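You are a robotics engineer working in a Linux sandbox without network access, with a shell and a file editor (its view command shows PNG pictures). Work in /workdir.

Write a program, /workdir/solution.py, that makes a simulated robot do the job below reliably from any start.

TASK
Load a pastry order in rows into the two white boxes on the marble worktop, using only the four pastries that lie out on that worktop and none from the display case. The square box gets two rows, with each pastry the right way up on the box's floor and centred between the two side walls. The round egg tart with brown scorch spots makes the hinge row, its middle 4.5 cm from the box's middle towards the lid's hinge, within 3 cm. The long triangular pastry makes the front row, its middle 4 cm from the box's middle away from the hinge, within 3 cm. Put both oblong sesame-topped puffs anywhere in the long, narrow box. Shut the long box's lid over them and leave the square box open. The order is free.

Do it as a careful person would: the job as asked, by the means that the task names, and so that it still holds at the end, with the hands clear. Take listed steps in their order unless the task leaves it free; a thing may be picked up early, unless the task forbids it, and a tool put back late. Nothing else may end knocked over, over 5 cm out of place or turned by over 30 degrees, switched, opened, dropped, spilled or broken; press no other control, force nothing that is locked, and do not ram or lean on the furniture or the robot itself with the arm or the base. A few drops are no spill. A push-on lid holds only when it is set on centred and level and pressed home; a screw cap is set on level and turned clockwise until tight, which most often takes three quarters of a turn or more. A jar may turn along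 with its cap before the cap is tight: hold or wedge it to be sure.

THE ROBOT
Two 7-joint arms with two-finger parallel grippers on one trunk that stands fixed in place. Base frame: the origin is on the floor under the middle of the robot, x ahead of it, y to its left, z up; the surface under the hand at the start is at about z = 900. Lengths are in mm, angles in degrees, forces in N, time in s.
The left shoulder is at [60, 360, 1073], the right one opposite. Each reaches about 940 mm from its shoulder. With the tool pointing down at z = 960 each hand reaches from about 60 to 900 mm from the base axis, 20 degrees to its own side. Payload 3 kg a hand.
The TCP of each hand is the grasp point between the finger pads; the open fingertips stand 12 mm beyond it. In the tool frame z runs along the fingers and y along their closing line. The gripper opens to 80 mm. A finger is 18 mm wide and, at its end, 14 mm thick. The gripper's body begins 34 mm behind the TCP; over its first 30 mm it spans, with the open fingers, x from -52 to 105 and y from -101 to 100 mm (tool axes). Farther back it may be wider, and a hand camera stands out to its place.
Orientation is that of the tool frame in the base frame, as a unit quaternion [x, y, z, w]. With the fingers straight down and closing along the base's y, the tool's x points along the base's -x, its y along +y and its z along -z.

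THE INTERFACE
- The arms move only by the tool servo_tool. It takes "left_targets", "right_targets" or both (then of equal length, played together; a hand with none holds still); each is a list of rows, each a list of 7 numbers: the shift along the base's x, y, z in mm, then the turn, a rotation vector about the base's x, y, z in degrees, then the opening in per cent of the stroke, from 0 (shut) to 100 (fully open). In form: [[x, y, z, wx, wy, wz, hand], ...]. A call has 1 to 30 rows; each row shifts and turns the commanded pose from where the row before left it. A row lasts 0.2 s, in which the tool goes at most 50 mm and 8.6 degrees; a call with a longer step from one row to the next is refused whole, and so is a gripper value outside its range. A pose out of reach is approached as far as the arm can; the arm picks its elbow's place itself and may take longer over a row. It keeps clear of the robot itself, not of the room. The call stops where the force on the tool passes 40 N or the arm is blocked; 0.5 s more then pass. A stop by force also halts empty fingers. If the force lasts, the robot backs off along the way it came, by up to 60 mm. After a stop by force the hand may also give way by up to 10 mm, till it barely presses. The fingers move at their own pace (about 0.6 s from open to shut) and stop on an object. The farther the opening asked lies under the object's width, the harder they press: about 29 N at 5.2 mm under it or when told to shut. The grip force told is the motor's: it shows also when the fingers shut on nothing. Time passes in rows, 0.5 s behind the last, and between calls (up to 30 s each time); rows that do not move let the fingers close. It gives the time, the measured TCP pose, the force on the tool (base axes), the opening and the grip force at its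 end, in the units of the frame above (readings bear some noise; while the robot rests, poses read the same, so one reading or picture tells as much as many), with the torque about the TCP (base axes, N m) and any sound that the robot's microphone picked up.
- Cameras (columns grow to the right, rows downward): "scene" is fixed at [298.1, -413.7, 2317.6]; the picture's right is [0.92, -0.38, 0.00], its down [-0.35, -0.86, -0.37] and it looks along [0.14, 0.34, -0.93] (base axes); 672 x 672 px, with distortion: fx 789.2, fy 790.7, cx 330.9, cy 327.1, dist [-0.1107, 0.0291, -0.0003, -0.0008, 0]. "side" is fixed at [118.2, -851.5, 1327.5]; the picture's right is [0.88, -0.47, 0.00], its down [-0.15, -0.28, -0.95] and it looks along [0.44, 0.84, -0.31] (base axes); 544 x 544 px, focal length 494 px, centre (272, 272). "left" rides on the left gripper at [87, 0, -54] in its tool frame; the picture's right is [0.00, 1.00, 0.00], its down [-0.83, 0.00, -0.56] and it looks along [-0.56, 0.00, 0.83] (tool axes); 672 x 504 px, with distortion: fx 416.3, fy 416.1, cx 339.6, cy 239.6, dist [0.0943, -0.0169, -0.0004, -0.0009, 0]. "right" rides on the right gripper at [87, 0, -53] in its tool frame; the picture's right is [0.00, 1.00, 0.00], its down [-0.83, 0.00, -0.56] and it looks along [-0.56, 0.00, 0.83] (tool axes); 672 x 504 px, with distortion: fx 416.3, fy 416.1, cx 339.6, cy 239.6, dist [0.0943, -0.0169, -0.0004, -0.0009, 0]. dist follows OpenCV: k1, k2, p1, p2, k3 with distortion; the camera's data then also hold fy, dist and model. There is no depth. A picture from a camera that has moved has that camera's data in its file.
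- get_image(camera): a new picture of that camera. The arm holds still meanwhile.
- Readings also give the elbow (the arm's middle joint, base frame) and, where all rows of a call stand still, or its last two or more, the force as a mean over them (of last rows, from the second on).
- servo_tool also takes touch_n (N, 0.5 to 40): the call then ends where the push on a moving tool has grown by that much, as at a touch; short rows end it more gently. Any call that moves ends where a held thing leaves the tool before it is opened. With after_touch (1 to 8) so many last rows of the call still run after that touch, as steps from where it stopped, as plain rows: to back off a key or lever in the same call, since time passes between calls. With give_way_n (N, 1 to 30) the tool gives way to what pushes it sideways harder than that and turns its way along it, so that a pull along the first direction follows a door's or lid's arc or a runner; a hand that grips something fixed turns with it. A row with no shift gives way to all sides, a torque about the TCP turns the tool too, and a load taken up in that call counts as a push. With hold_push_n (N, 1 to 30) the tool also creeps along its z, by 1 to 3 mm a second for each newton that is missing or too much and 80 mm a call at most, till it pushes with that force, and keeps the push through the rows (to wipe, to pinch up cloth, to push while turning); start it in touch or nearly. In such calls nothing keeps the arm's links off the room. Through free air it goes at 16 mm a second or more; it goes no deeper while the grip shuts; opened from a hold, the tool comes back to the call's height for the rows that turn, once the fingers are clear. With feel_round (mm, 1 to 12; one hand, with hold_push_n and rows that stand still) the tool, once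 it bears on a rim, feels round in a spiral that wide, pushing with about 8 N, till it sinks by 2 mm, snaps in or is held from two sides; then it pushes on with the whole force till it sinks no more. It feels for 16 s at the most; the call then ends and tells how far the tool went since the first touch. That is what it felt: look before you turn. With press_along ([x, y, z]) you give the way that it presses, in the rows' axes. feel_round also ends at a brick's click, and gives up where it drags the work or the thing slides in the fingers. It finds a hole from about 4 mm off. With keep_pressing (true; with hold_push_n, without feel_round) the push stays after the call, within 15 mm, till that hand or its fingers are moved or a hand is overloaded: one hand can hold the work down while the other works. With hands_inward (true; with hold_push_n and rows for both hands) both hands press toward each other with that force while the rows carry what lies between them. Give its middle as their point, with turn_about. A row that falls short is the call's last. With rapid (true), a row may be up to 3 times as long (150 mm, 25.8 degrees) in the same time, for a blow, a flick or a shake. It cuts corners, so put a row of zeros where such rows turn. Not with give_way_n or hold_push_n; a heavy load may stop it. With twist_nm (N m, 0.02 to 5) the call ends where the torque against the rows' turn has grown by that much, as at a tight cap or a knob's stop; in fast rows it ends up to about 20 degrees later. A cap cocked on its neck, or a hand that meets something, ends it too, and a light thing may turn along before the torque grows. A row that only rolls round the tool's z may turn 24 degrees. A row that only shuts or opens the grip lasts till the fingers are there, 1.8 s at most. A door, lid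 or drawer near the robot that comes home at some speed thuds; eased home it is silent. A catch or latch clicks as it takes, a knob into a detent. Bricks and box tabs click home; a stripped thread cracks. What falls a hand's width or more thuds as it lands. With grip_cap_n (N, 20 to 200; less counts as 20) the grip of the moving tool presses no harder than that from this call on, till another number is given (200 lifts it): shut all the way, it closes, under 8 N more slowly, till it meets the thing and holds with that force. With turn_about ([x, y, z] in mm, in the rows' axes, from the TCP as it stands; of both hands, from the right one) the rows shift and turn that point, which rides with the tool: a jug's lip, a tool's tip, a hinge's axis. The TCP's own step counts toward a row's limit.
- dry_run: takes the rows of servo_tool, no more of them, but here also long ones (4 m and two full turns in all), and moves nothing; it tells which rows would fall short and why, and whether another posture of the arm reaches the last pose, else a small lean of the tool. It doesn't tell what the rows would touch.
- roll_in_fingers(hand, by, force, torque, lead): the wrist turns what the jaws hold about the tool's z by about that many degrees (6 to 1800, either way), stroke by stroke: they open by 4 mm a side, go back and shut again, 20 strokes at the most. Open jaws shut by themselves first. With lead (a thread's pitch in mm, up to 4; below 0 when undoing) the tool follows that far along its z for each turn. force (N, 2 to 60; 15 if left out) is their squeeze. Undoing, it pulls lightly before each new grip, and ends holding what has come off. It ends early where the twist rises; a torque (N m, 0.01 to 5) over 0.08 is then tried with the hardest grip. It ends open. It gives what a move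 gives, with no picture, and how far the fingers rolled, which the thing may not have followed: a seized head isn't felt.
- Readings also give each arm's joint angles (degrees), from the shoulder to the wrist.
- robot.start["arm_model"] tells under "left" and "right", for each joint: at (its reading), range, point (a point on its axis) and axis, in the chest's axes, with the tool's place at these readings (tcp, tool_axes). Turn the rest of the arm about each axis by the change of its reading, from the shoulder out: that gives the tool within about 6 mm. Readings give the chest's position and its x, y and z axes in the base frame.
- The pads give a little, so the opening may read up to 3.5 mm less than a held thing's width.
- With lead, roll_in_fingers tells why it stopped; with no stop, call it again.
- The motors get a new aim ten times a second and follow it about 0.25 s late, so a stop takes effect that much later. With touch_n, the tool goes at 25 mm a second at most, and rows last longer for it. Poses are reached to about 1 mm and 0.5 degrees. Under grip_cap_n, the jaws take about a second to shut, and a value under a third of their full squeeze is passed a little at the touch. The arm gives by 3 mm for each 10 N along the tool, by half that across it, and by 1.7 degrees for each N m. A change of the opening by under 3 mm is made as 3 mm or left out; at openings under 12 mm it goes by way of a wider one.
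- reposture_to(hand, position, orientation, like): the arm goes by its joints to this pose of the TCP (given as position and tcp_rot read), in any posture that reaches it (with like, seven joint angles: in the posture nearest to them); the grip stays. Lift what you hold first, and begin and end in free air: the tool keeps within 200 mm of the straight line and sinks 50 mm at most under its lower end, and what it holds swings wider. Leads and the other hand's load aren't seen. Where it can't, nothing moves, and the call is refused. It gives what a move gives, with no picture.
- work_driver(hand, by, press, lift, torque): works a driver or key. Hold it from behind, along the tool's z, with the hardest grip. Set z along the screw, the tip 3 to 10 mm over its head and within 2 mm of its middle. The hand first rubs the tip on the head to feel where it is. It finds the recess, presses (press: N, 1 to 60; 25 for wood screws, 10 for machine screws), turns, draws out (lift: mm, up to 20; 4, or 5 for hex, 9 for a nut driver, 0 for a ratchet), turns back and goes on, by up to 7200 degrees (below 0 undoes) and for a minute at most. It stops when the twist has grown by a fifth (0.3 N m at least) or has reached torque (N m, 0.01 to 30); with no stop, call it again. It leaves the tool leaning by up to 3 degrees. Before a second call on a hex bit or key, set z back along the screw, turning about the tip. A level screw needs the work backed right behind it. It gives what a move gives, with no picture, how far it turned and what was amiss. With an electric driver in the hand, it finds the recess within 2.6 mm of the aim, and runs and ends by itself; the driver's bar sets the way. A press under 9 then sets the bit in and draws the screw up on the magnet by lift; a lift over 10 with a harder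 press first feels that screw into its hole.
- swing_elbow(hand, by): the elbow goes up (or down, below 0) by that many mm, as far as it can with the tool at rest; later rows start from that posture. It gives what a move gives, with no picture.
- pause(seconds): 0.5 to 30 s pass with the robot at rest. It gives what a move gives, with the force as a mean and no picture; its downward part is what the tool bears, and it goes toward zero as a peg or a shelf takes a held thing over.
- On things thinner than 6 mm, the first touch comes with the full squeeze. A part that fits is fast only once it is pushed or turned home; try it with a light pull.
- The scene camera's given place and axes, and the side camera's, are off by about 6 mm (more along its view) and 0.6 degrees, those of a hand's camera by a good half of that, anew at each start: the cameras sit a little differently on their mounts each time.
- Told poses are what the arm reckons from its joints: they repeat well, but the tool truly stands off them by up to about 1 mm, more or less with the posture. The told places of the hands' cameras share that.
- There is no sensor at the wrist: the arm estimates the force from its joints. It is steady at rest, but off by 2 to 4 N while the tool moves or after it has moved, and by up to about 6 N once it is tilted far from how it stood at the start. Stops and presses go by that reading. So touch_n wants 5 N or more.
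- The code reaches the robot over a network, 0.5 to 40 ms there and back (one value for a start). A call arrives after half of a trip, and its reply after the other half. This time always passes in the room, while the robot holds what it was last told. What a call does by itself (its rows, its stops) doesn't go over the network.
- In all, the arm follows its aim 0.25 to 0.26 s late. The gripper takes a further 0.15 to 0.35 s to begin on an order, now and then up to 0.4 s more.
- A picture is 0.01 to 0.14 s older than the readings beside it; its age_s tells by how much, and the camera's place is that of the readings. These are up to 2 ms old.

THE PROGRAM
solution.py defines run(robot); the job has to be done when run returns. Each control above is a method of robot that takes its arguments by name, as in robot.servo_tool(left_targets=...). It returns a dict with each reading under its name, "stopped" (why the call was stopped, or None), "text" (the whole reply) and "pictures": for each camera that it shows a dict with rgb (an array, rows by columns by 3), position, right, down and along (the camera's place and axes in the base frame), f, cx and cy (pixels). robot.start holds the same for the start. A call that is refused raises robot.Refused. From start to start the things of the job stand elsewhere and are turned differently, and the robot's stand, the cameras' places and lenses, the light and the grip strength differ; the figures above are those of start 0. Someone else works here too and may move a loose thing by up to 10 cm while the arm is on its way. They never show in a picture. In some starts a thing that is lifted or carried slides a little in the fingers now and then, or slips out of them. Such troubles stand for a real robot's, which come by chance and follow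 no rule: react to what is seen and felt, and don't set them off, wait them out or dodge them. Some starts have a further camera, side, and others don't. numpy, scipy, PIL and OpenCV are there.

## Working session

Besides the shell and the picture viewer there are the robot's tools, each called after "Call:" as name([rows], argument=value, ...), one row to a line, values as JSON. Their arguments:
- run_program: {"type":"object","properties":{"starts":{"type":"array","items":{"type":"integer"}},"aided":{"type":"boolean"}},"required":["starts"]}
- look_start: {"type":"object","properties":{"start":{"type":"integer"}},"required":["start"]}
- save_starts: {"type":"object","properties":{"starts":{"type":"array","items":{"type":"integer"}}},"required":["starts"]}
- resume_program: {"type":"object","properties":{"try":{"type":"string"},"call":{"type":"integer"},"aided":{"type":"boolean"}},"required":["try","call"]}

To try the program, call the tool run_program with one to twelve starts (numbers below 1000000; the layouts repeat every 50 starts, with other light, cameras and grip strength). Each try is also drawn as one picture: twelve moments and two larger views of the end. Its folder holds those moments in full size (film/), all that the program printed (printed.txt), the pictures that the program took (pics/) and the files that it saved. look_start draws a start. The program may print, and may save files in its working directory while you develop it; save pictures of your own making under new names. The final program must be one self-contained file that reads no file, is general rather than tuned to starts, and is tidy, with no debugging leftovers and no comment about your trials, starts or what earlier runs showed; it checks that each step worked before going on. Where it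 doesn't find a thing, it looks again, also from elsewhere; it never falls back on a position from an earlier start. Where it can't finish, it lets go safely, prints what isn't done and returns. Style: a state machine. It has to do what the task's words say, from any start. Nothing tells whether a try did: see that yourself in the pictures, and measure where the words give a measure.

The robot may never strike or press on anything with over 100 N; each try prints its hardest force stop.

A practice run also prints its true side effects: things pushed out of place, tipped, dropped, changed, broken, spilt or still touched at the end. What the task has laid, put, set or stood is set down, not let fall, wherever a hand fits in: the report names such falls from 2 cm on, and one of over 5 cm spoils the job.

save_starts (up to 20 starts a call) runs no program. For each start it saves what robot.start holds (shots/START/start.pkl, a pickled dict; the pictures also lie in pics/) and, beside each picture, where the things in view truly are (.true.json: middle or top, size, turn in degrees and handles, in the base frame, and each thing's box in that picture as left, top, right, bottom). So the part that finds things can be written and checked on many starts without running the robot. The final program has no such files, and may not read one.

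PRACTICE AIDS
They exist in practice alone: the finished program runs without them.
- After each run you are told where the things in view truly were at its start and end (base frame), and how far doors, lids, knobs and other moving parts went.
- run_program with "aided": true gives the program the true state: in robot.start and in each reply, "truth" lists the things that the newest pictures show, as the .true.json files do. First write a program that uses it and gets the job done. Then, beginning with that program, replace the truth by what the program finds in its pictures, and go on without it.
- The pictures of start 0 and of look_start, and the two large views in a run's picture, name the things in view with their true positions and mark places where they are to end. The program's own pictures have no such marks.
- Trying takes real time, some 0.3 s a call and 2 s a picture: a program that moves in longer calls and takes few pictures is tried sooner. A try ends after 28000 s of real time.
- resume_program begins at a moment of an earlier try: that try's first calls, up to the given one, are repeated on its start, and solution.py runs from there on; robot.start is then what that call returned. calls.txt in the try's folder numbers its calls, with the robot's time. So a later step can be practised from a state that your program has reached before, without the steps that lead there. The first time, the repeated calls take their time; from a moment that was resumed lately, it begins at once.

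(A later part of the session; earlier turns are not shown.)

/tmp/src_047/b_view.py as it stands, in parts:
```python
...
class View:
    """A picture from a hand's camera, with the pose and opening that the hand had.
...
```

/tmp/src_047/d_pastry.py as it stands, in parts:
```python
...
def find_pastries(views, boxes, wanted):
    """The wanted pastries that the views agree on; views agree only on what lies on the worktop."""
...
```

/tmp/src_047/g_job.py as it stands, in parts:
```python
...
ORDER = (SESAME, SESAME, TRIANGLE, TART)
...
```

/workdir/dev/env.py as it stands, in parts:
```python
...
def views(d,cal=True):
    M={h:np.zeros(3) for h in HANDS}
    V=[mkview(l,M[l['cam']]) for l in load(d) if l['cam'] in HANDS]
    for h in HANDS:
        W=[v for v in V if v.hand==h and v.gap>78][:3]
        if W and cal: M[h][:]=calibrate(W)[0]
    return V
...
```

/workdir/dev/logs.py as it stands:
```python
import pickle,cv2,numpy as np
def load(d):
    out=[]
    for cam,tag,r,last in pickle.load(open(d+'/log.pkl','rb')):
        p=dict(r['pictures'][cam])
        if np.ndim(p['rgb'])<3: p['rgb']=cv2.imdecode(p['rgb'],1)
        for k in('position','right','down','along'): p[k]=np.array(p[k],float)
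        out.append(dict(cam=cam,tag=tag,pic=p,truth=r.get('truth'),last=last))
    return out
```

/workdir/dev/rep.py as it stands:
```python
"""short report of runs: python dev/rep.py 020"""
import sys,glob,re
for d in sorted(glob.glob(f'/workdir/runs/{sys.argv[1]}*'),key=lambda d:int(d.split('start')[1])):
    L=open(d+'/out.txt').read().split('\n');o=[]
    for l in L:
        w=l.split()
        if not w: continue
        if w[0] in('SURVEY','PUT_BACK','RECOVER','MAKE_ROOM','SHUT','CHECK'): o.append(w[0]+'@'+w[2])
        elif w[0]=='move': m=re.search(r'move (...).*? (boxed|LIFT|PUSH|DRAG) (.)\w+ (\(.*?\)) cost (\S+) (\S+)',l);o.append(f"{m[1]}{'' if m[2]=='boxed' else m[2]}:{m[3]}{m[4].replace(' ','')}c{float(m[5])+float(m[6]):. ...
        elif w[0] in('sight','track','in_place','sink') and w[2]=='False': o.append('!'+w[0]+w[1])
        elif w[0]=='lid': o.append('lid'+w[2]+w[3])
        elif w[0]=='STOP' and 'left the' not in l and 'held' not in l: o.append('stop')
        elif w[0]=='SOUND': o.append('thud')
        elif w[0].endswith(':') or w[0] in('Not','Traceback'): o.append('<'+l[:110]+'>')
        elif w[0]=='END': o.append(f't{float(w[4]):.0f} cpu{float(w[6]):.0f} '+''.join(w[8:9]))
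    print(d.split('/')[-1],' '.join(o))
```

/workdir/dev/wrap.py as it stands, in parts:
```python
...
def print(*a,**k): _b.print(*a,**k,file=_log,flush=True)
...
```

Call:
run_program(starts=[27,28,29,30,31,32,33,34,37,38,39], aided=true)

```text
start 27: the program ran to its end; ended at 547 s after 431 calls; force stops 0; side effects: none; picture: runs/048_start27/film.png
truly, at the start (base frame, mm): portuguese egg tart middle [619.0, 319.0, 915.0], turned -61.0 degrees; four-tart box top [593.0, 154.0, 901.0], turned -88.0 degrees; curry puff middle [449.0, 537.0, 918.0], turned -88.0 degrees; sesame pork puff middle [567.0, -7.0, 919.0], turned -4.0 degrees; long puff box top [651.0, -189.0, 901.0], turned -36.0 degrees; sesame pork puff middle [472.0, -107.0, 919.0], turned -123.0 degrees; long puff box lid middle [685.0, -143.0, 1008.0], turned to 98.0 degrees (shut 0.0, open 115.0); four-tart box lid middle [724.0, 160.0, 1038.0], turned to 115.0 degrees (shut 0.0, open 115.0); long puff box middle [651.0, -189.0, 926.0], turned -36.0 degrees; four-tart box middle [593.0, 154.0, 925.0], turned -88.0 degrees; tongs middle [614.0, -471.0, 915.0], turned 2.0 degrees
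truly, at the end (base frame, mm): portuguese egg tart middle [638.0, 157.0, 919.0], turned 12.0 degrees; four-tart box top [593.0, 154.0, 901.0], turned -88.0 degrees; curry puff middle [556.0, 149.0, 922.0], turned -83.0 degrees; sesame pork puff middle [621.0, -168.0, 923.0], turned 56.0 degrees; sesame pork puff middle [679.0, -211.0, 923.0], turned -127.0 degrees; long puff box lid middle [648.0, -194.0, 952.0], turned to -0.0 degrees (shut 0.0, open 115.0)
truly, parts that move: long puff box lid turns from 0 (shut) to 115 (open) degrees: 98 at the start, -0 to 98 on the way, -0 at the end; four-tart box lid turns from 0 (shut) to 115 (open) degrees: 115 at the start, 115 to 115 on the way, 115 at the end

start 28: the program ran to its end; ended at 545 s after 423 calls; force stops 0; side effects: none; picture: runs/048_start28/film.png
truly, at the start (base frame, mm): portuguese egg tart middle [698.0, 382.0, 915.0], turned 18.0 degrees; four-tart box top [574.0, 13.0, 901.0], turned 57.0 degrees; curry puff middle [522.0, 267.0, 918.0], turned -97.0 degrees; sesame pork puff middle [364.0, -147.0, 919.0], turned -6.0 degrees; long puff box top [609.0, -244.0, 901.0], turned -25.0 degrees; sesame pork puff middle [426.0, -281.0, 919.0], turned 173.0 degrees; long puff box lid middle [633.0, -192.0, 1008.0], turned to 98.0 degrees (shut 0.0, open 115.0); four-tart box lid middle [465.0, 84.0, 1038.0], turned to 115.0 degrees (shut 0.0, open 115.0); long puff box middle [609.0, -244.0, 926.0], turned -25.0 degrees; four-tart box middle [574.0, 13.0, 925.0], turned 57.0 degrees; tongs middle [500.0, -464.0, 915.0], turned -7.0 degrees
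truly, at the end (base frame, mm): portuguese egg tart middle [537.0, 38.0, 919.0], turned -142.0 degrees; four-tart box top [574.0, 13.0, 901.0], turned 57.0 degrees; curry puff middle [608.0, -9.0, 922.0], turned -123.0 degrees; sesame pork puff middle [645.0, -256.0, 923.0], turned -115.0 degrees; sesame pork puff middle [579.0, -227.0, 923.0], turned -116.0 degrees; long puff box lid middle [608.0, -248.0, 952.0], turned to -0.0 degrees (shut 0.0, open 115.0)
truly, parts that move: long puff box lid turns from 0 (shut) to 115 (open) degrees: 98 at the start, -0 to 98 on the way, -0 at the end; four-tart box lid turns from 0 (shut) to 115 (open) degrees: 115 at the start, 115 to 115 on the way, 115 at the end

start 29: the program ran to its end; ended at 645 s after 502 calls; force stops 0; side effects: none; picture: runs/048_start29/film.png
truly, at the start (base frame, mm): portuguese egg tart middle [481.0, 488.0, 915.0], turned 172.0 degrees; four-tart box top [601.0, 221.0, 901.0], turned -72.0 degrees; curry puff middle [433.0, 238.0, 918.0], turned -88.0 degrees; sesame pork puff middle [545.0, 49.0, 919.0], turned 29.0 degrees; long puff box top [661.0, -199.0, 901.0], turned 58.0 degrees; sesame pork puff middle [503.0, -225.0, 919.0], turned -27.0 degrees; long puff box lid middle [612.0, -169.0, 1008.0], turned to 98.0 degrees (shut 0.0, open 115.0); four-tart box lid middle [725.0, 261.0, 1038.0], turned to 115.0 degrees (shut 0.0, open 115.0); long puff box middle [661.0, -199.0, 926.0], turned 58.0 degrees; four-tart box middle [601.0, 221.0, 925.0], turned -72.0 degrees; tongs middle [620.0, -390.0, 915.0], turned 2.0 degrees
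truly, at the end (base frame, mm): portuguese egg tart middle [644.0, 233.0, 919.0], turned -141.0 degrees; four-tart box top [601.0, 221.0, 901.0], turned -72.0 degrees; curry puff middle [567.0, 205.0, 922.0], turned -69.0 degrees; sesame pork puff middle [642.0, -232.0, 923.0], turned 149.0 degrees; long puff box top [661.0, -200.0, 901.0], turned 58.0 degrees; sesame pork puff middle [682.0, -169.0, 923.0], turned 146.0 degrees; long puff box lid middle [666.0, -203.0, 952.0], turned to -0.0 degrees (shut 0.0, open 115.0)
truly, parts that move: long puff box lid turns from 0 (shut) to 115 (open) degrees: 98 at the start, -0 to 98 on the way, -0 at the end; four-tart box lid turns from 0 (shut) to 115 (open) degrees: 115 at the start, 115 to 115 on the way, 115 at the end

start 30: the program ran to its end; ended at 600 s after 481 calls; force stops 0; side effects: none; picture: runs/048_start30/film.png
truly, at the start (base frame, mm): portuguese egg tart middle [646.0, 396.0, 915.0], turned -68.0 degrees; four-tart box top [632.0, 160.0, 901.0], turned -18.0 degrees; curry puff middle [535.0, 430.0, 918.0], turned -90.0 degrees; sesame pork puff middle [510.0, -83.0, 919.0], turned 69.0 degrees; long puff box top [697.0, -202.0, 901.0], turned 4.0 degrees; sesame pork puff middle [467.0, -263.0, 919.0], turned 1.0 degrees; long puff box lid middle [693.0, -145.0, 1008.0], turned to 98.0 degrees (shut 0.0, open 115.0); four-tart box lid middle [671.0, 285.0, 1038.0], turned to 115.0 degrees (shut 0.0, open 115.0); tongs middle [611.0, -383.0, 915.0], turned 0.0 degrees; four-tart box middle [632.0, 160.0, 925.0], turned -18.0 degrees; long puff box middle [697.0, -202.0, 926.0], turned 4.0 degrees
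truly, at the end (base frame, mm): portuguese egg tart middle [646.0, 204.0, 919.0], turned 129.0 degrees; four-tart box top [632.0, 160.0, 901.0], turned -18.0 degrees; curry puff middle [625.0, 124.0, 922.0], turned -13.0 degrees; sesame pork puff middle [736.0, -201.0, 923.0], turned 93.0 degrees; long puff box top [697.0, -203.0, 901.0], turned 4.0 degrees; sesame pork puff middle [660.0, -207.0, 923.0], turned 93.0 degrees; long puff box lid middle [698.0, -208.0, 952.0], turned to -0.0 degrees (shut 0.0, open 115.0)
truly, parts that move: long puff box lid turns from 0 (shut) to 115 (open) degrees: 98 at the start, -0 to 98 on the way, -0 at the end; four-tart box lid turns from 0 (shut) to 115 (open) degrees: 115 at the start, 115 to 115 on the way, 115 at the end

start 31: the program ran to its end; ended at 553 s after 443 calls; force stops 0; side effects: none; picture: runs/048_start31/film.png
truly, at the start (base frame, mm): portuguese egg tart middle [646.0, 481.0, 915.0], turned 69.0 degrees; four-tart box top [604.0, 265.0, 901.0], turned 135.0 degrees; curry puff middle [445.0, 525.0, 918.0], turned -94.0 degrees; sesame pork puff middle [394.0, 182.0, 919.0], turned -98.0 degrees; long puff box top [621.0, -115.0, 901.0], turned -148.0 degrees; sesame pork puff middle [404.0, -225.0, 919.0], turned -70.0 degrees; long puff box lid middle [651.0, -164.0, 1008.0], turned to 98.0 degrees (shut 0.0, open 115.0); four-tart box lid middle [512.0, 173.0, 1038.0], turned to 115.0 degrees (shut 0.0, open 115.0); four-tart box middle [604.0, 265.0, 925.0], turned 135.0 degrees; long puff box middle [621.0, -115.0, 926.0], turned -148.0 degrees; tongs middle [544.0, -319.0, 915.0], turned -4.0 degrees
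truly, at the end (base frame, mm): portuguese egg tart middle [574.0, 232.0, 919.0], turned -57.0 degrees; four-tart box top [604.0, 265.0, 901.0], turned 135.0 degrees; curry puff middle [628.0, 289.0, 922.0], turned -45.0 degrees; sesame pork puff middle [592.0, -135.0, 923.0], turned 122.0 degrees; sesame pork puff middle [653.0, -92.0, 923.0], turned -59.0 degrees; long puff box lid middle [618.0, -111.0, 952.0], turned to -0.0 degrees (shut 0.0, open 115.0)
truly, parts that move: long puff box lid turns from 0 (shut) to 115 (open) degrees: 98 at the start, -0 to 98 on the way, -0 at the end; four-tart box lid turns from 0 (shut) to 115 (open) degrees: 115 at the start, 115 to 115 on the way, 115 at the end

start 32: the program did not end by itself; ended at 156 s after 94 calls; force stops 0; side effects: none; picture: runs/048_start32/film.png
truly, at the start (base frame, mm): portuguese egg tart middle [655.0, 447.0, 915.0], turned -80.0 degrees; four-tart box top [600.0, 264.0, 901.0], turned -10.0 degrees; curry puff middle [495.0, 469.0, 918.0], turned -91.0 degrees; sesame pork puff middle [420.0, 151.0, 919.0], turned -36.0 degrees; long puff box top [625.0, -36.0, 901.0], turned 110.0 degrees; sesame pork puff middle [491.0, -156.0, 919.0], turned 111.0 degrees; long puff box lid middle [571.0, -56.0, 1008.0], turned to 98.0 degrees (shut 0.0, open 115.0); four-tart box lid middle [621.0, 393.0, 1038.0], turned to 115.0 degrees (shut 0.0, open 115.0); four-tart box middle [600.0, 264.0, 925.0], turned -10.0 degrees; long puff box middle [625.0, -36.0, 926.0], turned 110.0 degrees; tongs middle [566.0, -304.0, 915.0], turned -1.0 degrees; tea bag sachet middle [678.0, 647.0, 910.0], turned -91.0 degrees
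truly, at the end (base frame, mm): portuguese egg tart middle [655.0, 447.0, 915.0], turned -80.0 degrees; four-tart box top [600.0, 264.0, 901.0], turned -10.0 degrees; curry puff middle [495.0, 469.0, 918.0], turned -91.0 degrees; sesame pork puff middle [420.0, 151.0, 919.0], turned -36.0 degrees; long puff box top [625.0, -36.0, 901.0], turned 110.0 degrees; sesame pork puff middle [491.0, -156.0, 919.0], turned 111.0 degrees; long puff box lid middle [571.0, -56.0, 1008.0], turned to 98.0 degrees (shut 0.0, open 115.0); long puff box middle [625.0, -36.0, 926.0], turned 110.0 degrees; tongs middle [566.0, -304.0, 915.0], turned -1.0 degrees
truly, parts that move: long puff box lid turns from 0 (shut) to 115 (open) degrees: 98 at the start, 98 to 98 on the way, 98 at the end; four-tart box lid turns from 0 (shut) to 115 (open) degrees: 115 at the start, 115 to 115 on the way, 115 at the end

start 33: the program ran to its end; ended at 546 s after 432 calls; force stops 0; side effects: none; picture: runs/048_start33/film.png
truly, at the start (base frame, mm): portuguese egg tart middle [639.0, 479.0, 915.0], turned -128.0 degrees; four-tart box top [568.0, 79.0, 901.0], turned 105.0 degrees; curry puff middle [416.0, 370.0, 918.0], turned -89.0 degrees; sesame pork puff middle [415.0, -228.0, 919.0], turned 36.0 degrees; long puff box top [598.0, -208.0, 901.0], turned -24.0 degrees; sesame pork puff middle [471.0, -434.0, 919.0], turned 16.0 degrees; long puff box lid middle [622.0, -155.0, 1008.0], turned to 98.0 degrees (shut 0.0, open 115.0); four-tart box lid middle [442.0, 45.0, 1038.0], turned to 115.0 degrees (shut 0.0, open 115.0); long puff box middle [598.0, -208.0, 926.0], turned -24.0 degrees; four-tart box middle [568.0, 79.0, 925.0], turned 105.0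 degrees; tongs middle [557.0, -543.0, 915.0], turned 1.0 degrees
truly, at the end (base frame, mm): portuguese egg tart middle [523.0, 67.0, 919.0], turned 102.0 degrees; four-tart box top [568.0, 79.0, 901.0], turned 105.0 degrees; curry puff middle [605.0, 88.0, 922.0], turned -75.0 degrees; sesame pork puff middle [633.0, -223.0, 923.0], turned 68.0 degrees; sesame pork puff middle [564.0, -194.0, 923.0], turned 66.0 degrees; long puff box lid middle [596.0, -213.0, 952.0], turned to -0.0 degrees (shut 0.0, open 115.0)
truly, parts that move: long puff box lid turns from 0 (shut) to 115 (open) degrees: 98 at the start, -0 to 98 on the way, -0 at the end; four-tart box lid turns from 0 (shut) to 115 (open) degrees: 115 at the start, 115 to 115 on the way, 115 at the end

start 34: the program did not end by itself; ended at 125 s after 74 calls; force stops 0; side effects: none; picture: runs/048_start34/film.png
truly, at the start (base frame, mm): portuguese egg tart middle [651.0, 527.0, 915.0], turned -148.0 degrees; four-tart box top [730.0, 119.0, 901.0], turned 119.0 degrees; curry puff middle [520.0, 275.0, 918.0], turned -94.0 degrees; sesame pork puff middle [457.0, -162.0, 919.0], turned -174.0 degrees; long puff box top [722.0, -240.0, 901.0], turned -94.0 degrees; sesame pork puff middle [506.0, -312.0, 919.0], turned -152.0 degrees; long puff box lid middle [779.0, -244.0, 1008.0], turned to 98.0 degrees (shut 0.0, open 115.0); four-tart box lid middle [615.0, 56.0, 1038.0], turned to 115.0 degrees (shut 0.0, open 115.0); four-tart box middle [730.0, 119.0, 925.0], turned 119.0 degrees; long puff box middle [722.0, -240.0, 926.0], turned -94.0 degrees; tongs middle [661.0, -461.0, 915.0], turned -4.0 degrees
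truly, at the end (base frame, mm): portuguese egg tart middle [651.0, 527.0, 915.0], turned -148.0 degrees; four-tart box top [730.0, 119.0, 901.0], turned 119.0 degrees; curry puff middle [520.0, 275.0, 918.0], turned -94.0 degrees; sesame pork puff middle [457.0, -162.0, 919.0], turned -174.0 degrees; long puff box top [722.0, -240.0, 901.0], turned -94.0 degrees; sesame pork puff middle [506.0, -312.0, 919.0], turned -152.0 degrees; long puff box lid middle [779.0, -244.0, 1008.0], turned to 98.0 degrees (shut 0.0, open 115.0); four-tart box lid middle [615.0, 56.0, 1038.0], turned to 115.0 degrees (shut 0.0, open 115.0); four-tart box middle [730.0, 119.0, 925.0], turned 119.0 degrees
truly, parts that move: long puff box lid turns from 0 (shut) to 115 (open) degrees: 98 at the start, 98 to 98 on the way, 98 at the end; four-tart box lid turns from 0 (shut) to 115 (open) degrees: 115 at the start, 115 to 115 on the way, 115 at the end

start 37: the program ran to its end; ended at 630 s after 494 calls; force stops 0; side effects: none; picture: runs/048_start37/film.png
truly, at the start (base frame, mm): portuguese egg tart middle [722.0, 478.0, 915.0], turned -100.0 degrees; four-tart box top [717.0, 172.0, 901.0], turned 105.0 degrees; curry puff middle [532.0, 285.0, 918.0], turned -93.0 degrees; sesame pork puff middle [472.0, 39.0, 919.0], turned -121.0 degrees; long puff box top [730.0, -42.0, 901.0], turned -30.0 degrees; sesame pork puff middle [465.0, -228.0, 919.0], turned 2.0 degrees; long puff box lid middle [759.0, 8.0, 1008.0], turned to 98.0 degrees (shut 0.0, open 115.0); four-tart box lid middle [591.0, 137.0, 1038.0], turned to 115.0 degrees (shut 0.0, open 115.0); long puff box middle [730.0, -42.0, 926.0], turned -30.0 degrees; four-tart box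 middle [717.0, 172.0, 925.0], turned 105.0 degrees
truly, at the end (base frame, mm): portuguese egg tart middle [674.0, 160.0, 919.0], turned 124.0 degrees; four-tart box top [717.0, 172.0, 901.0], turned 105.0 degrees; curry puff middle [754.0, 178.0, 922.0], turned -75.0 degrees; sesame pork puff middle [765.0, -60.0, 923.0], turned -119.0 degrees; sesame pork puff middle [702.0, -24.0, 923.0], turned -121.0 degrees; long puff box lid middle [728.0, -47.0, 952.0], turned to -0.0 degrees (shut 0.0, open 115.0)
truly, parts that move: long puff box lid turns from 0 (shut) to 115 (open) degrees: 98 at the start, -0 to 98 on the way, -0 at the end; four-tart box lid turns from 0 (shut) to 115 (open) degrees: 115 at the start, 115 to 115 on the way, 115 at the end

start 38: the program ran to its end; ended at 574 s after 457 calls; force stops 0; side effects: none; picture: runs/048_start38/film.png
truly, at the start (base frame, mm): portuguese egg tart middle [503.0, 475.0, 915.0], turned 113.0 degrees; four-tart box top [590.0, 163.0, 901.0], turned -113.0 degrees; curry puff middle [616.0, 390.0, 918.0], turned -88.0 degrees; sesame pork puff middle [572.0, -47.0, 919.0], turned 4.0 degrees; long puff box top [620.0, -206.0, 901.0], turned 133.0 degrees; sesame pork puff middle [445.0, -369.0, 919.0], turned -37.0 degrees; long puff box lid middle [578.0, -246.0, 1008.0], turned to 98.0 degrees (shut 0.0, open 115.0); four-tart box lid middle [710.0, 111.0, 1038.0], turned to 115.0 degrees (shut 0.0, open 115.0); long puff box middle [620.0, -206.0, 926.0], turned 133.0 degrees; four-tart box middle [590.0, 163.0, 925.0], turned -113.0 degrees
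truly, at the end (base frame, mm): portuguese egg tart middle [630.0, 145.0, 919.0], turned 122.0 degrees; four-tart box top [590.0, 163.0, 901.0], turned -113.0 degrees; curry puff middle [554.0, 173.0, 922.0], turned -112.0 degrees; sesame pork puff middle [645.0, -236.0, 923.0], turned 44.0 degrees; sesame pork puff middle [597.0, -178.0, 923.0], turned -138.0 degrees; long puff box lid middle [624.0, -203.0, 952.0], turned to -0.0 degrees (shut 0.0, open 115.0)
truly, parts that move: long puff box lid turns from 0 (shut) to 115 (open) degrees: 98 at the start, -0 to 98 on the way, -0 at the end; four-tart box lid turns from 0 (shut) to 115 (open) degrees: 115 at the start, 115 to 115 on the way, 115 at the end

start 39: the program ran to its end; ended at 583 s after 449 calls; force stops 0; side effects: none; picture: runs/048_start39/film.png
truly, at the start (base frame, mm): portuguese egg tart middle [460.0, 416.0, 915.0], turned -92.0 degrees; four-tart box top [587.0, 132.0, 901.0], turned -177.0 degrees; curry puff middle [588.0, 535.0, 918.0], turned -96.0 degrees; sesame pork puff middle [379.0, -100.0, 919.0], turned -115.0 degrees; long puff box top [642.0, -165.0, 901.0], turned -161.0 degrees; sesame pork puff middle [440.0, -359.0, 919.0], turned 74.0 degrees; long puff box lid middle [661.0, -220.0, 1008.0], turned to 98.0 degrees (shut 0.0, open 115.0); four-tart box lid middle [593.0, 2.0, 1038.0], turned to 115.0 degrees (shut 0.0, open 115.0); four-tart box middle [587.0, 132.0, 925.0], turned -177.0 degrees; long puff box middle [642.0, -165.0, 926.0], turned -161.0 degrees; tongs middle [570.0, -489.0, 915.0], turned -6.0 degrees; tea bag sachet middle [721.0, 626.0, 910.0], turned -96.0 degrees
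truly, at the end (base frame, mm): portuguese egg tart middle [590.0, 86.0, 919.0], turned -145.0 degrees; four-tart box top [587.0, 132.0, 901.0], turned -177.0 degrees; curry puff middle [586.0, 173.0, 922.0], turned 3.0 degrees; sesame pork puff middle [607.0, -180.0, 923.0], turned 108.0 degrees; sesame pork puff middle [673.0, -154.0, 923.0], turned -71.0 degrees; long puff box lid middle [640.0, -161.0, 952.0], turned to -0.0 degrees (shut 0.0, open 115.0)
truly, parts that move: long puff box lid turns from 0 (shut) to 115 (open) degrees: 98 at the start, -0 to 98 on the way, -0 at the end; four-tart box lid turns from 0 (shut) to 115 (open) degrees: 115 at the start, 115 to 115 on the way, 115 at the end
```

```bash
cd /workdir && python dev/rep.py 048; grep -h "sink" runs/048*/out.txt | awk '{printf "%s:%s:%s ", substr($3,1,1),$5,$8}'
```

```text
048_start27 SURVEY@0 ses:r(-18,5)c11 ses:r(-13,-5)c14 SHUT@222 thud lid1[-0.0] tri:l(0,0)c6 triPUSH:l(0,0)c0 egg:l(-5,0)c2 CHECK@416 t547 cpu76 480
048_start28 SURVEY@0 ses:r(-13,0)c8 ses:r(-13,0)c8 SHUT@211 thud lid1[-0.0] tri:l(0,0)c6 triPUSH:l(-9,0)c8 egg:l(-13,0)c5 CHECK@405 t545 cpu73 457
048_start29 SURVEY@0 ses:r(-13,0)c8 ses:r(-13,0)c8 SHUT@238 thud lid1[-0.0] triDRAG:l(0,0)c3 tri:r(0,0)c6 triPUSH:l(0,0)c0 egg:l(-5,0)c2 CHECK@486 t645 cpu93 482
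048_start30 SURVEY@0 ses:r(-13,0)c8 ses:r(-18,5)c11 SHUT@226 thud lid0[-0.0] tri:l(0,0)c6 tri:l(-5,0)c7 triPUSH:r(-5,0)c1 egg:l(33,0)c14 CHECK@464 t600 cpu71 468
048_start31 SURVEY@0 ses:l(-13,0)c8 ses:r(-18,0)c8 SHUT@230 lid1[-0.0] tri:l(16,0)c14 stop triPUSH:l(25,0)c12 egg:l(-18,0)c7 egg:l(-18,0)c9 CHECK@427 t552 cpu73 474
048_start32 SURVEY@0
048_start33 SURVEY@0 ses:r(-13,0)c8 ses:r(-13,0)c8 SHUT@219 thud lid1[-0.0] tri:r(-9,0)c9 triPUSH:r(-13,0)c14 egg:l(-18,0)c7 CHECK@415 t546 cpu68 477
048_start34 SURVEY@0
048_start37 SURVEY@0 ses:r(-13,0)c8 ses:l(-18,0)c9 SHUT@247 thud lid1[-0.0] tri:l(-18,0)c11 stop triPUSH:l(-13,0)c15 egg:l(-18,0)c7 CHECK@477 t630 cpu71 462
048_start38 SURVEY@0 ses:l(-13,0)c8 ses:r(-13,-5)c16 SHUT@252 thud lid0[-0.0] tri:l(0,0)c6 triPUSH:l(0,0)c0 egg:l(-5,0)c2 CHECK@442 t574 cpu70 483
048_start39 SURVEY@0 ses:r(-13,0)c8 sesPUSH:r(0,0)c0 ses:r(-13,-5)c15 SHUT@241 thud lid0[-0.0] tri:l(0,0)c6 triPUSH:l(0,0)c0 egg:l(-5,0)c2 CHECK@433 t582 cpu81 492
T:42.7:3.8 T:42.5:3.8 T:66.7:6.3 T:66.0:7.1 T:42.2:4.3 T:42.2:5.5 T:65.5:6.8 T:65.3:8.1 T:42.9:6.8 T:42.5:5.2 T:66.2:7.8 T:67.0:7.8 T:42.6:5.6 T:42.6:6.0 T:65.8:12.0 T:65.0:8.4 T:42.3:6.2 T:42.3:3.4 T:65.8:10.0 T:65.8:5.8 T:42.9:4.5 T:42.6:5.3 T:66.3:10.2 T:65.7:6.4 T:42.7:8.4 T:42.7:6.4 T:66.2:9.5 T:66.2:5.7 T:42.9:3.5 T:43.2:5.9 T:66.3:8.7 T:65.7:8.9 T:42.6:7.3 T:42.2:8.4 T:65.9:8.8 T:66.2:9.4 
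```

```bash
cd /workdir && export OMP_NUM_THREADS=1 OPENBLAS_NUM_THREADS=1; cat runs/048_start32/printed.txt runs/048_start34/printed.txt | tail -5 | cut -c1-200; for r in 048_start32 048_start34 040_start14 040_start23; do ls runs/$r/pics/*.png | wc -l; done; free -m | head -2; sed -n 37,50p dev/env.py | cut -c1-200; cat runs/048_start34/pics/009_left.json | tr -d ' \n' | cut -c1-500
```

```text
25
22
21
26
               total        used        free      shared  buff/cache   available
Mem:            3984         356        3486          13         366        3628
    return out
class Lazy:
    def __init__(s,l,f): s.l=l;s.f=f;s.tag=l['tag'];s.truth=l['truth'];s.tcp=l['tcp'];s.n=l['n']
    def __call__(s):
        l=s.l;v=View(dict(l['pic'],rgb=np.ascontiguousarray(cv2.imread(s.f)[:,:,::-1])),l['tcp'],l['axes'],l['gap'],l['mount'] if l['mount'].ndim>1 else np.array([l['mount'],0*UP]));v.truth=l['truth']
def overlay(v):
    im=show(v);cv2.drawContours(im,outlines(v.baked),-1,(0,255,0),1);cv2.drawContours(im,cv2.findContours(v.free,cv2.RETR_LIST,1)[0],-1,(255,0,0),1);return imcat: runs/048_start34/pics/009_left.json: No such file or directory
```

```bash
cd /workdir && export OMP_NUM_THREADS=1 OPENBLAS_NUM_THREADS=1; f=$(ls runs/048_start34/pics/*_left.json | sed -n 2p); cat $f | tr -d ' \n' | cut -c1-400; echo; cat > dev/t_crash.py <<'E'
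"""survey views of a run that died, rebuilt from the pictures' camera data"""
exec(open('/workdir/dev/env.py').read())
import json,resource
resource.setrlimit(resource.RLIMIT_AS,(2500<<20,2500<<20))
def deadviews(d):
    ref={l['hand']:l for l in pickle.load(open('/workdir/runs/048_start33/views.pkl','rb'))};V=[]
    for f in sorted(glob.glob(f'/workdir/runs/{d}/pics/*.png')):
        if '/000_' in f: continue
        c=json.load(open(f[:-3]+'json'));h=f.split('_')[-1][:-4];l=ref[h];F=lambda c:np.array([c['right'],c['down'],c['along']])
        axes=F(c).T@F(l['pic'])@l['axes'];tcp=c['position']-axes@((l['pic']['position']-l['tcp'])@l['axes'])
        V.append(View(dict(c,rgb=np.ascontiguousarray(cv2.imread(f)[:,:,::-1])),tcp,axes,80,np.zeros((2,3))))
    return V
if __name__=='__main__':
  for d in sys.argv[1:]:
    V=deadviews(d);print(d,len(V))
    for W in(V[:10],V):
        try: print([(p.shape.name[:3],p.place.round().tolist()) for p in find_pastries(W,(),ORDER)])
        except Exception: import traceback;traceback.print_exc(limit=-2)
E
python dev/t_crash.py 048_start32 048_start34 040_start14 040_start23
```

```text
{"position":[337.6,166.4,1430.5],"right":[0.5743,0.8187,-0.0037],"down":[0.7643,-0.5345,0.3608],"along":[0.2934,-0.2101,-0.9327],"f":416.3,"cx":339.6,"cy":239.6,"fy":416.1,"dist":[0.0943,-0.0169,-0.0004,-0.0009,0],"model":"radial","age_s":0.05}

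048_start32 21
[('ses', [419.0, 156.0, -36.0]), ('ses', [490.0, -147.0, 112.0]), ('tri', [487.0, 472.0, 270.0]), ('egg', [648.0, 450.0, -4.0])]
[('ses', [427.0, 145.0, 147.0]), ('ses', [494.0, -155.0, 114.0]), ('tri', [486.0, 474.0, 270.0]), ('egg', [664.0, 444.0, -11.0])]
048_start34 18
[('ses', [457.0, -170.0, 185.0]), ('egg', [650.0, 526.0, 4.0]), ('ses', [503.0, -319.0, 28.0]), ('tri', [519.0, 274.0, 266.0])]
[('ses', [454.0, -154.0, 5.0]), ('egg', [652.0, 527.0, 0.0]), ('ses', [508.0, -304.0, 208.0]), ('tri', [518.0, 284.0, 266.0])]
040_start14 17
[('ses', [487.0, -210.0, -2.0]), ('egg', [765.0, 399.0, -21.0]), ('tri', [548.0, 479.0, 267.0]), ('ses', [544.0, -336.0, 108.0])]
[('ses', [486.0, -210.0, -2.0]), ('egg', [762.0, 401.0, -21.0]), ('ses', [551.0, -333.0, 111.0]), ('tri', [547.0, 480.0, 267.0])]
040_start23 22
[('egg', [446.0, 173.0, 0.0]), ('ses', [411.0, -228.0, 93.0]), ('tri', [465.0, 330.0, 272.0]), ('ses', [450.0, -379.0, 141.0])]
[('ses', [413.0, -231.0, 93.0]), ('egg', [447.0, 168.0, 3.0]), ('tri', [466.0, 342.0, 271.0]), ('ses', [441.0, -386.0, -39.0])]
```

```bash
cd /workdir; wc -l src/*.py; cat dev/t_crash.py
```

```text
  114 src/a_base.py
  187 src/b_view.py
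  156 src/c_box.py
  157 src/d_pastry.py
  260 src/e_arm.py
  452 src/f_plan.py
  466 src/g_job.py
 1792 total
"""survey views of a run that died, rebuilt from the pictures' camera data"""
exec(open('/workdir/dev/env.py').read())
import json,resource
resource.setrlimit(resource.RLIMIT_AS,(2500<<20,2500<<20))
def deadviews(d):
    ref={l['hand']:l for l in pickle.load(open('/workdir/runs/048_start33/views.pkl','rb'))};V=[]
    for f in sorted(glob.glob(f'/workdir/runs/{d}/pics/*.png')):
        if '/000_' in f: continue
        c=json.load(open(f[:-3]+'json'));h=f.split('_')[-1][:-4];l=ref[h];F=lambda c:np.array([c['right'],c['down'],c['along']])
        axes=F(c).T@F(l['pic'])@l['axes'];tcp=c['position']-axes@((l['pic']['position']-l['tcp'])@l['axes'])
        V.append(View(dict(c,rgb=np.ascontiguousarray(cv2.imread(f)[:,:,::-1])),tcp,axes,80,np.zeros((2,3))))
    return V
if __name__=='__main__':
  for d in sys.argv[1:]:
    V=deadviews(d);print(d,len(V))
    for W in(V[:10],V):
        try: print([(p.shape.name[:3],p.place.round().tolist()) for p in find_pastries(W,(),ORDER)])
        except Exception: import traceback;traceback.print_exc(limit=-2)
```

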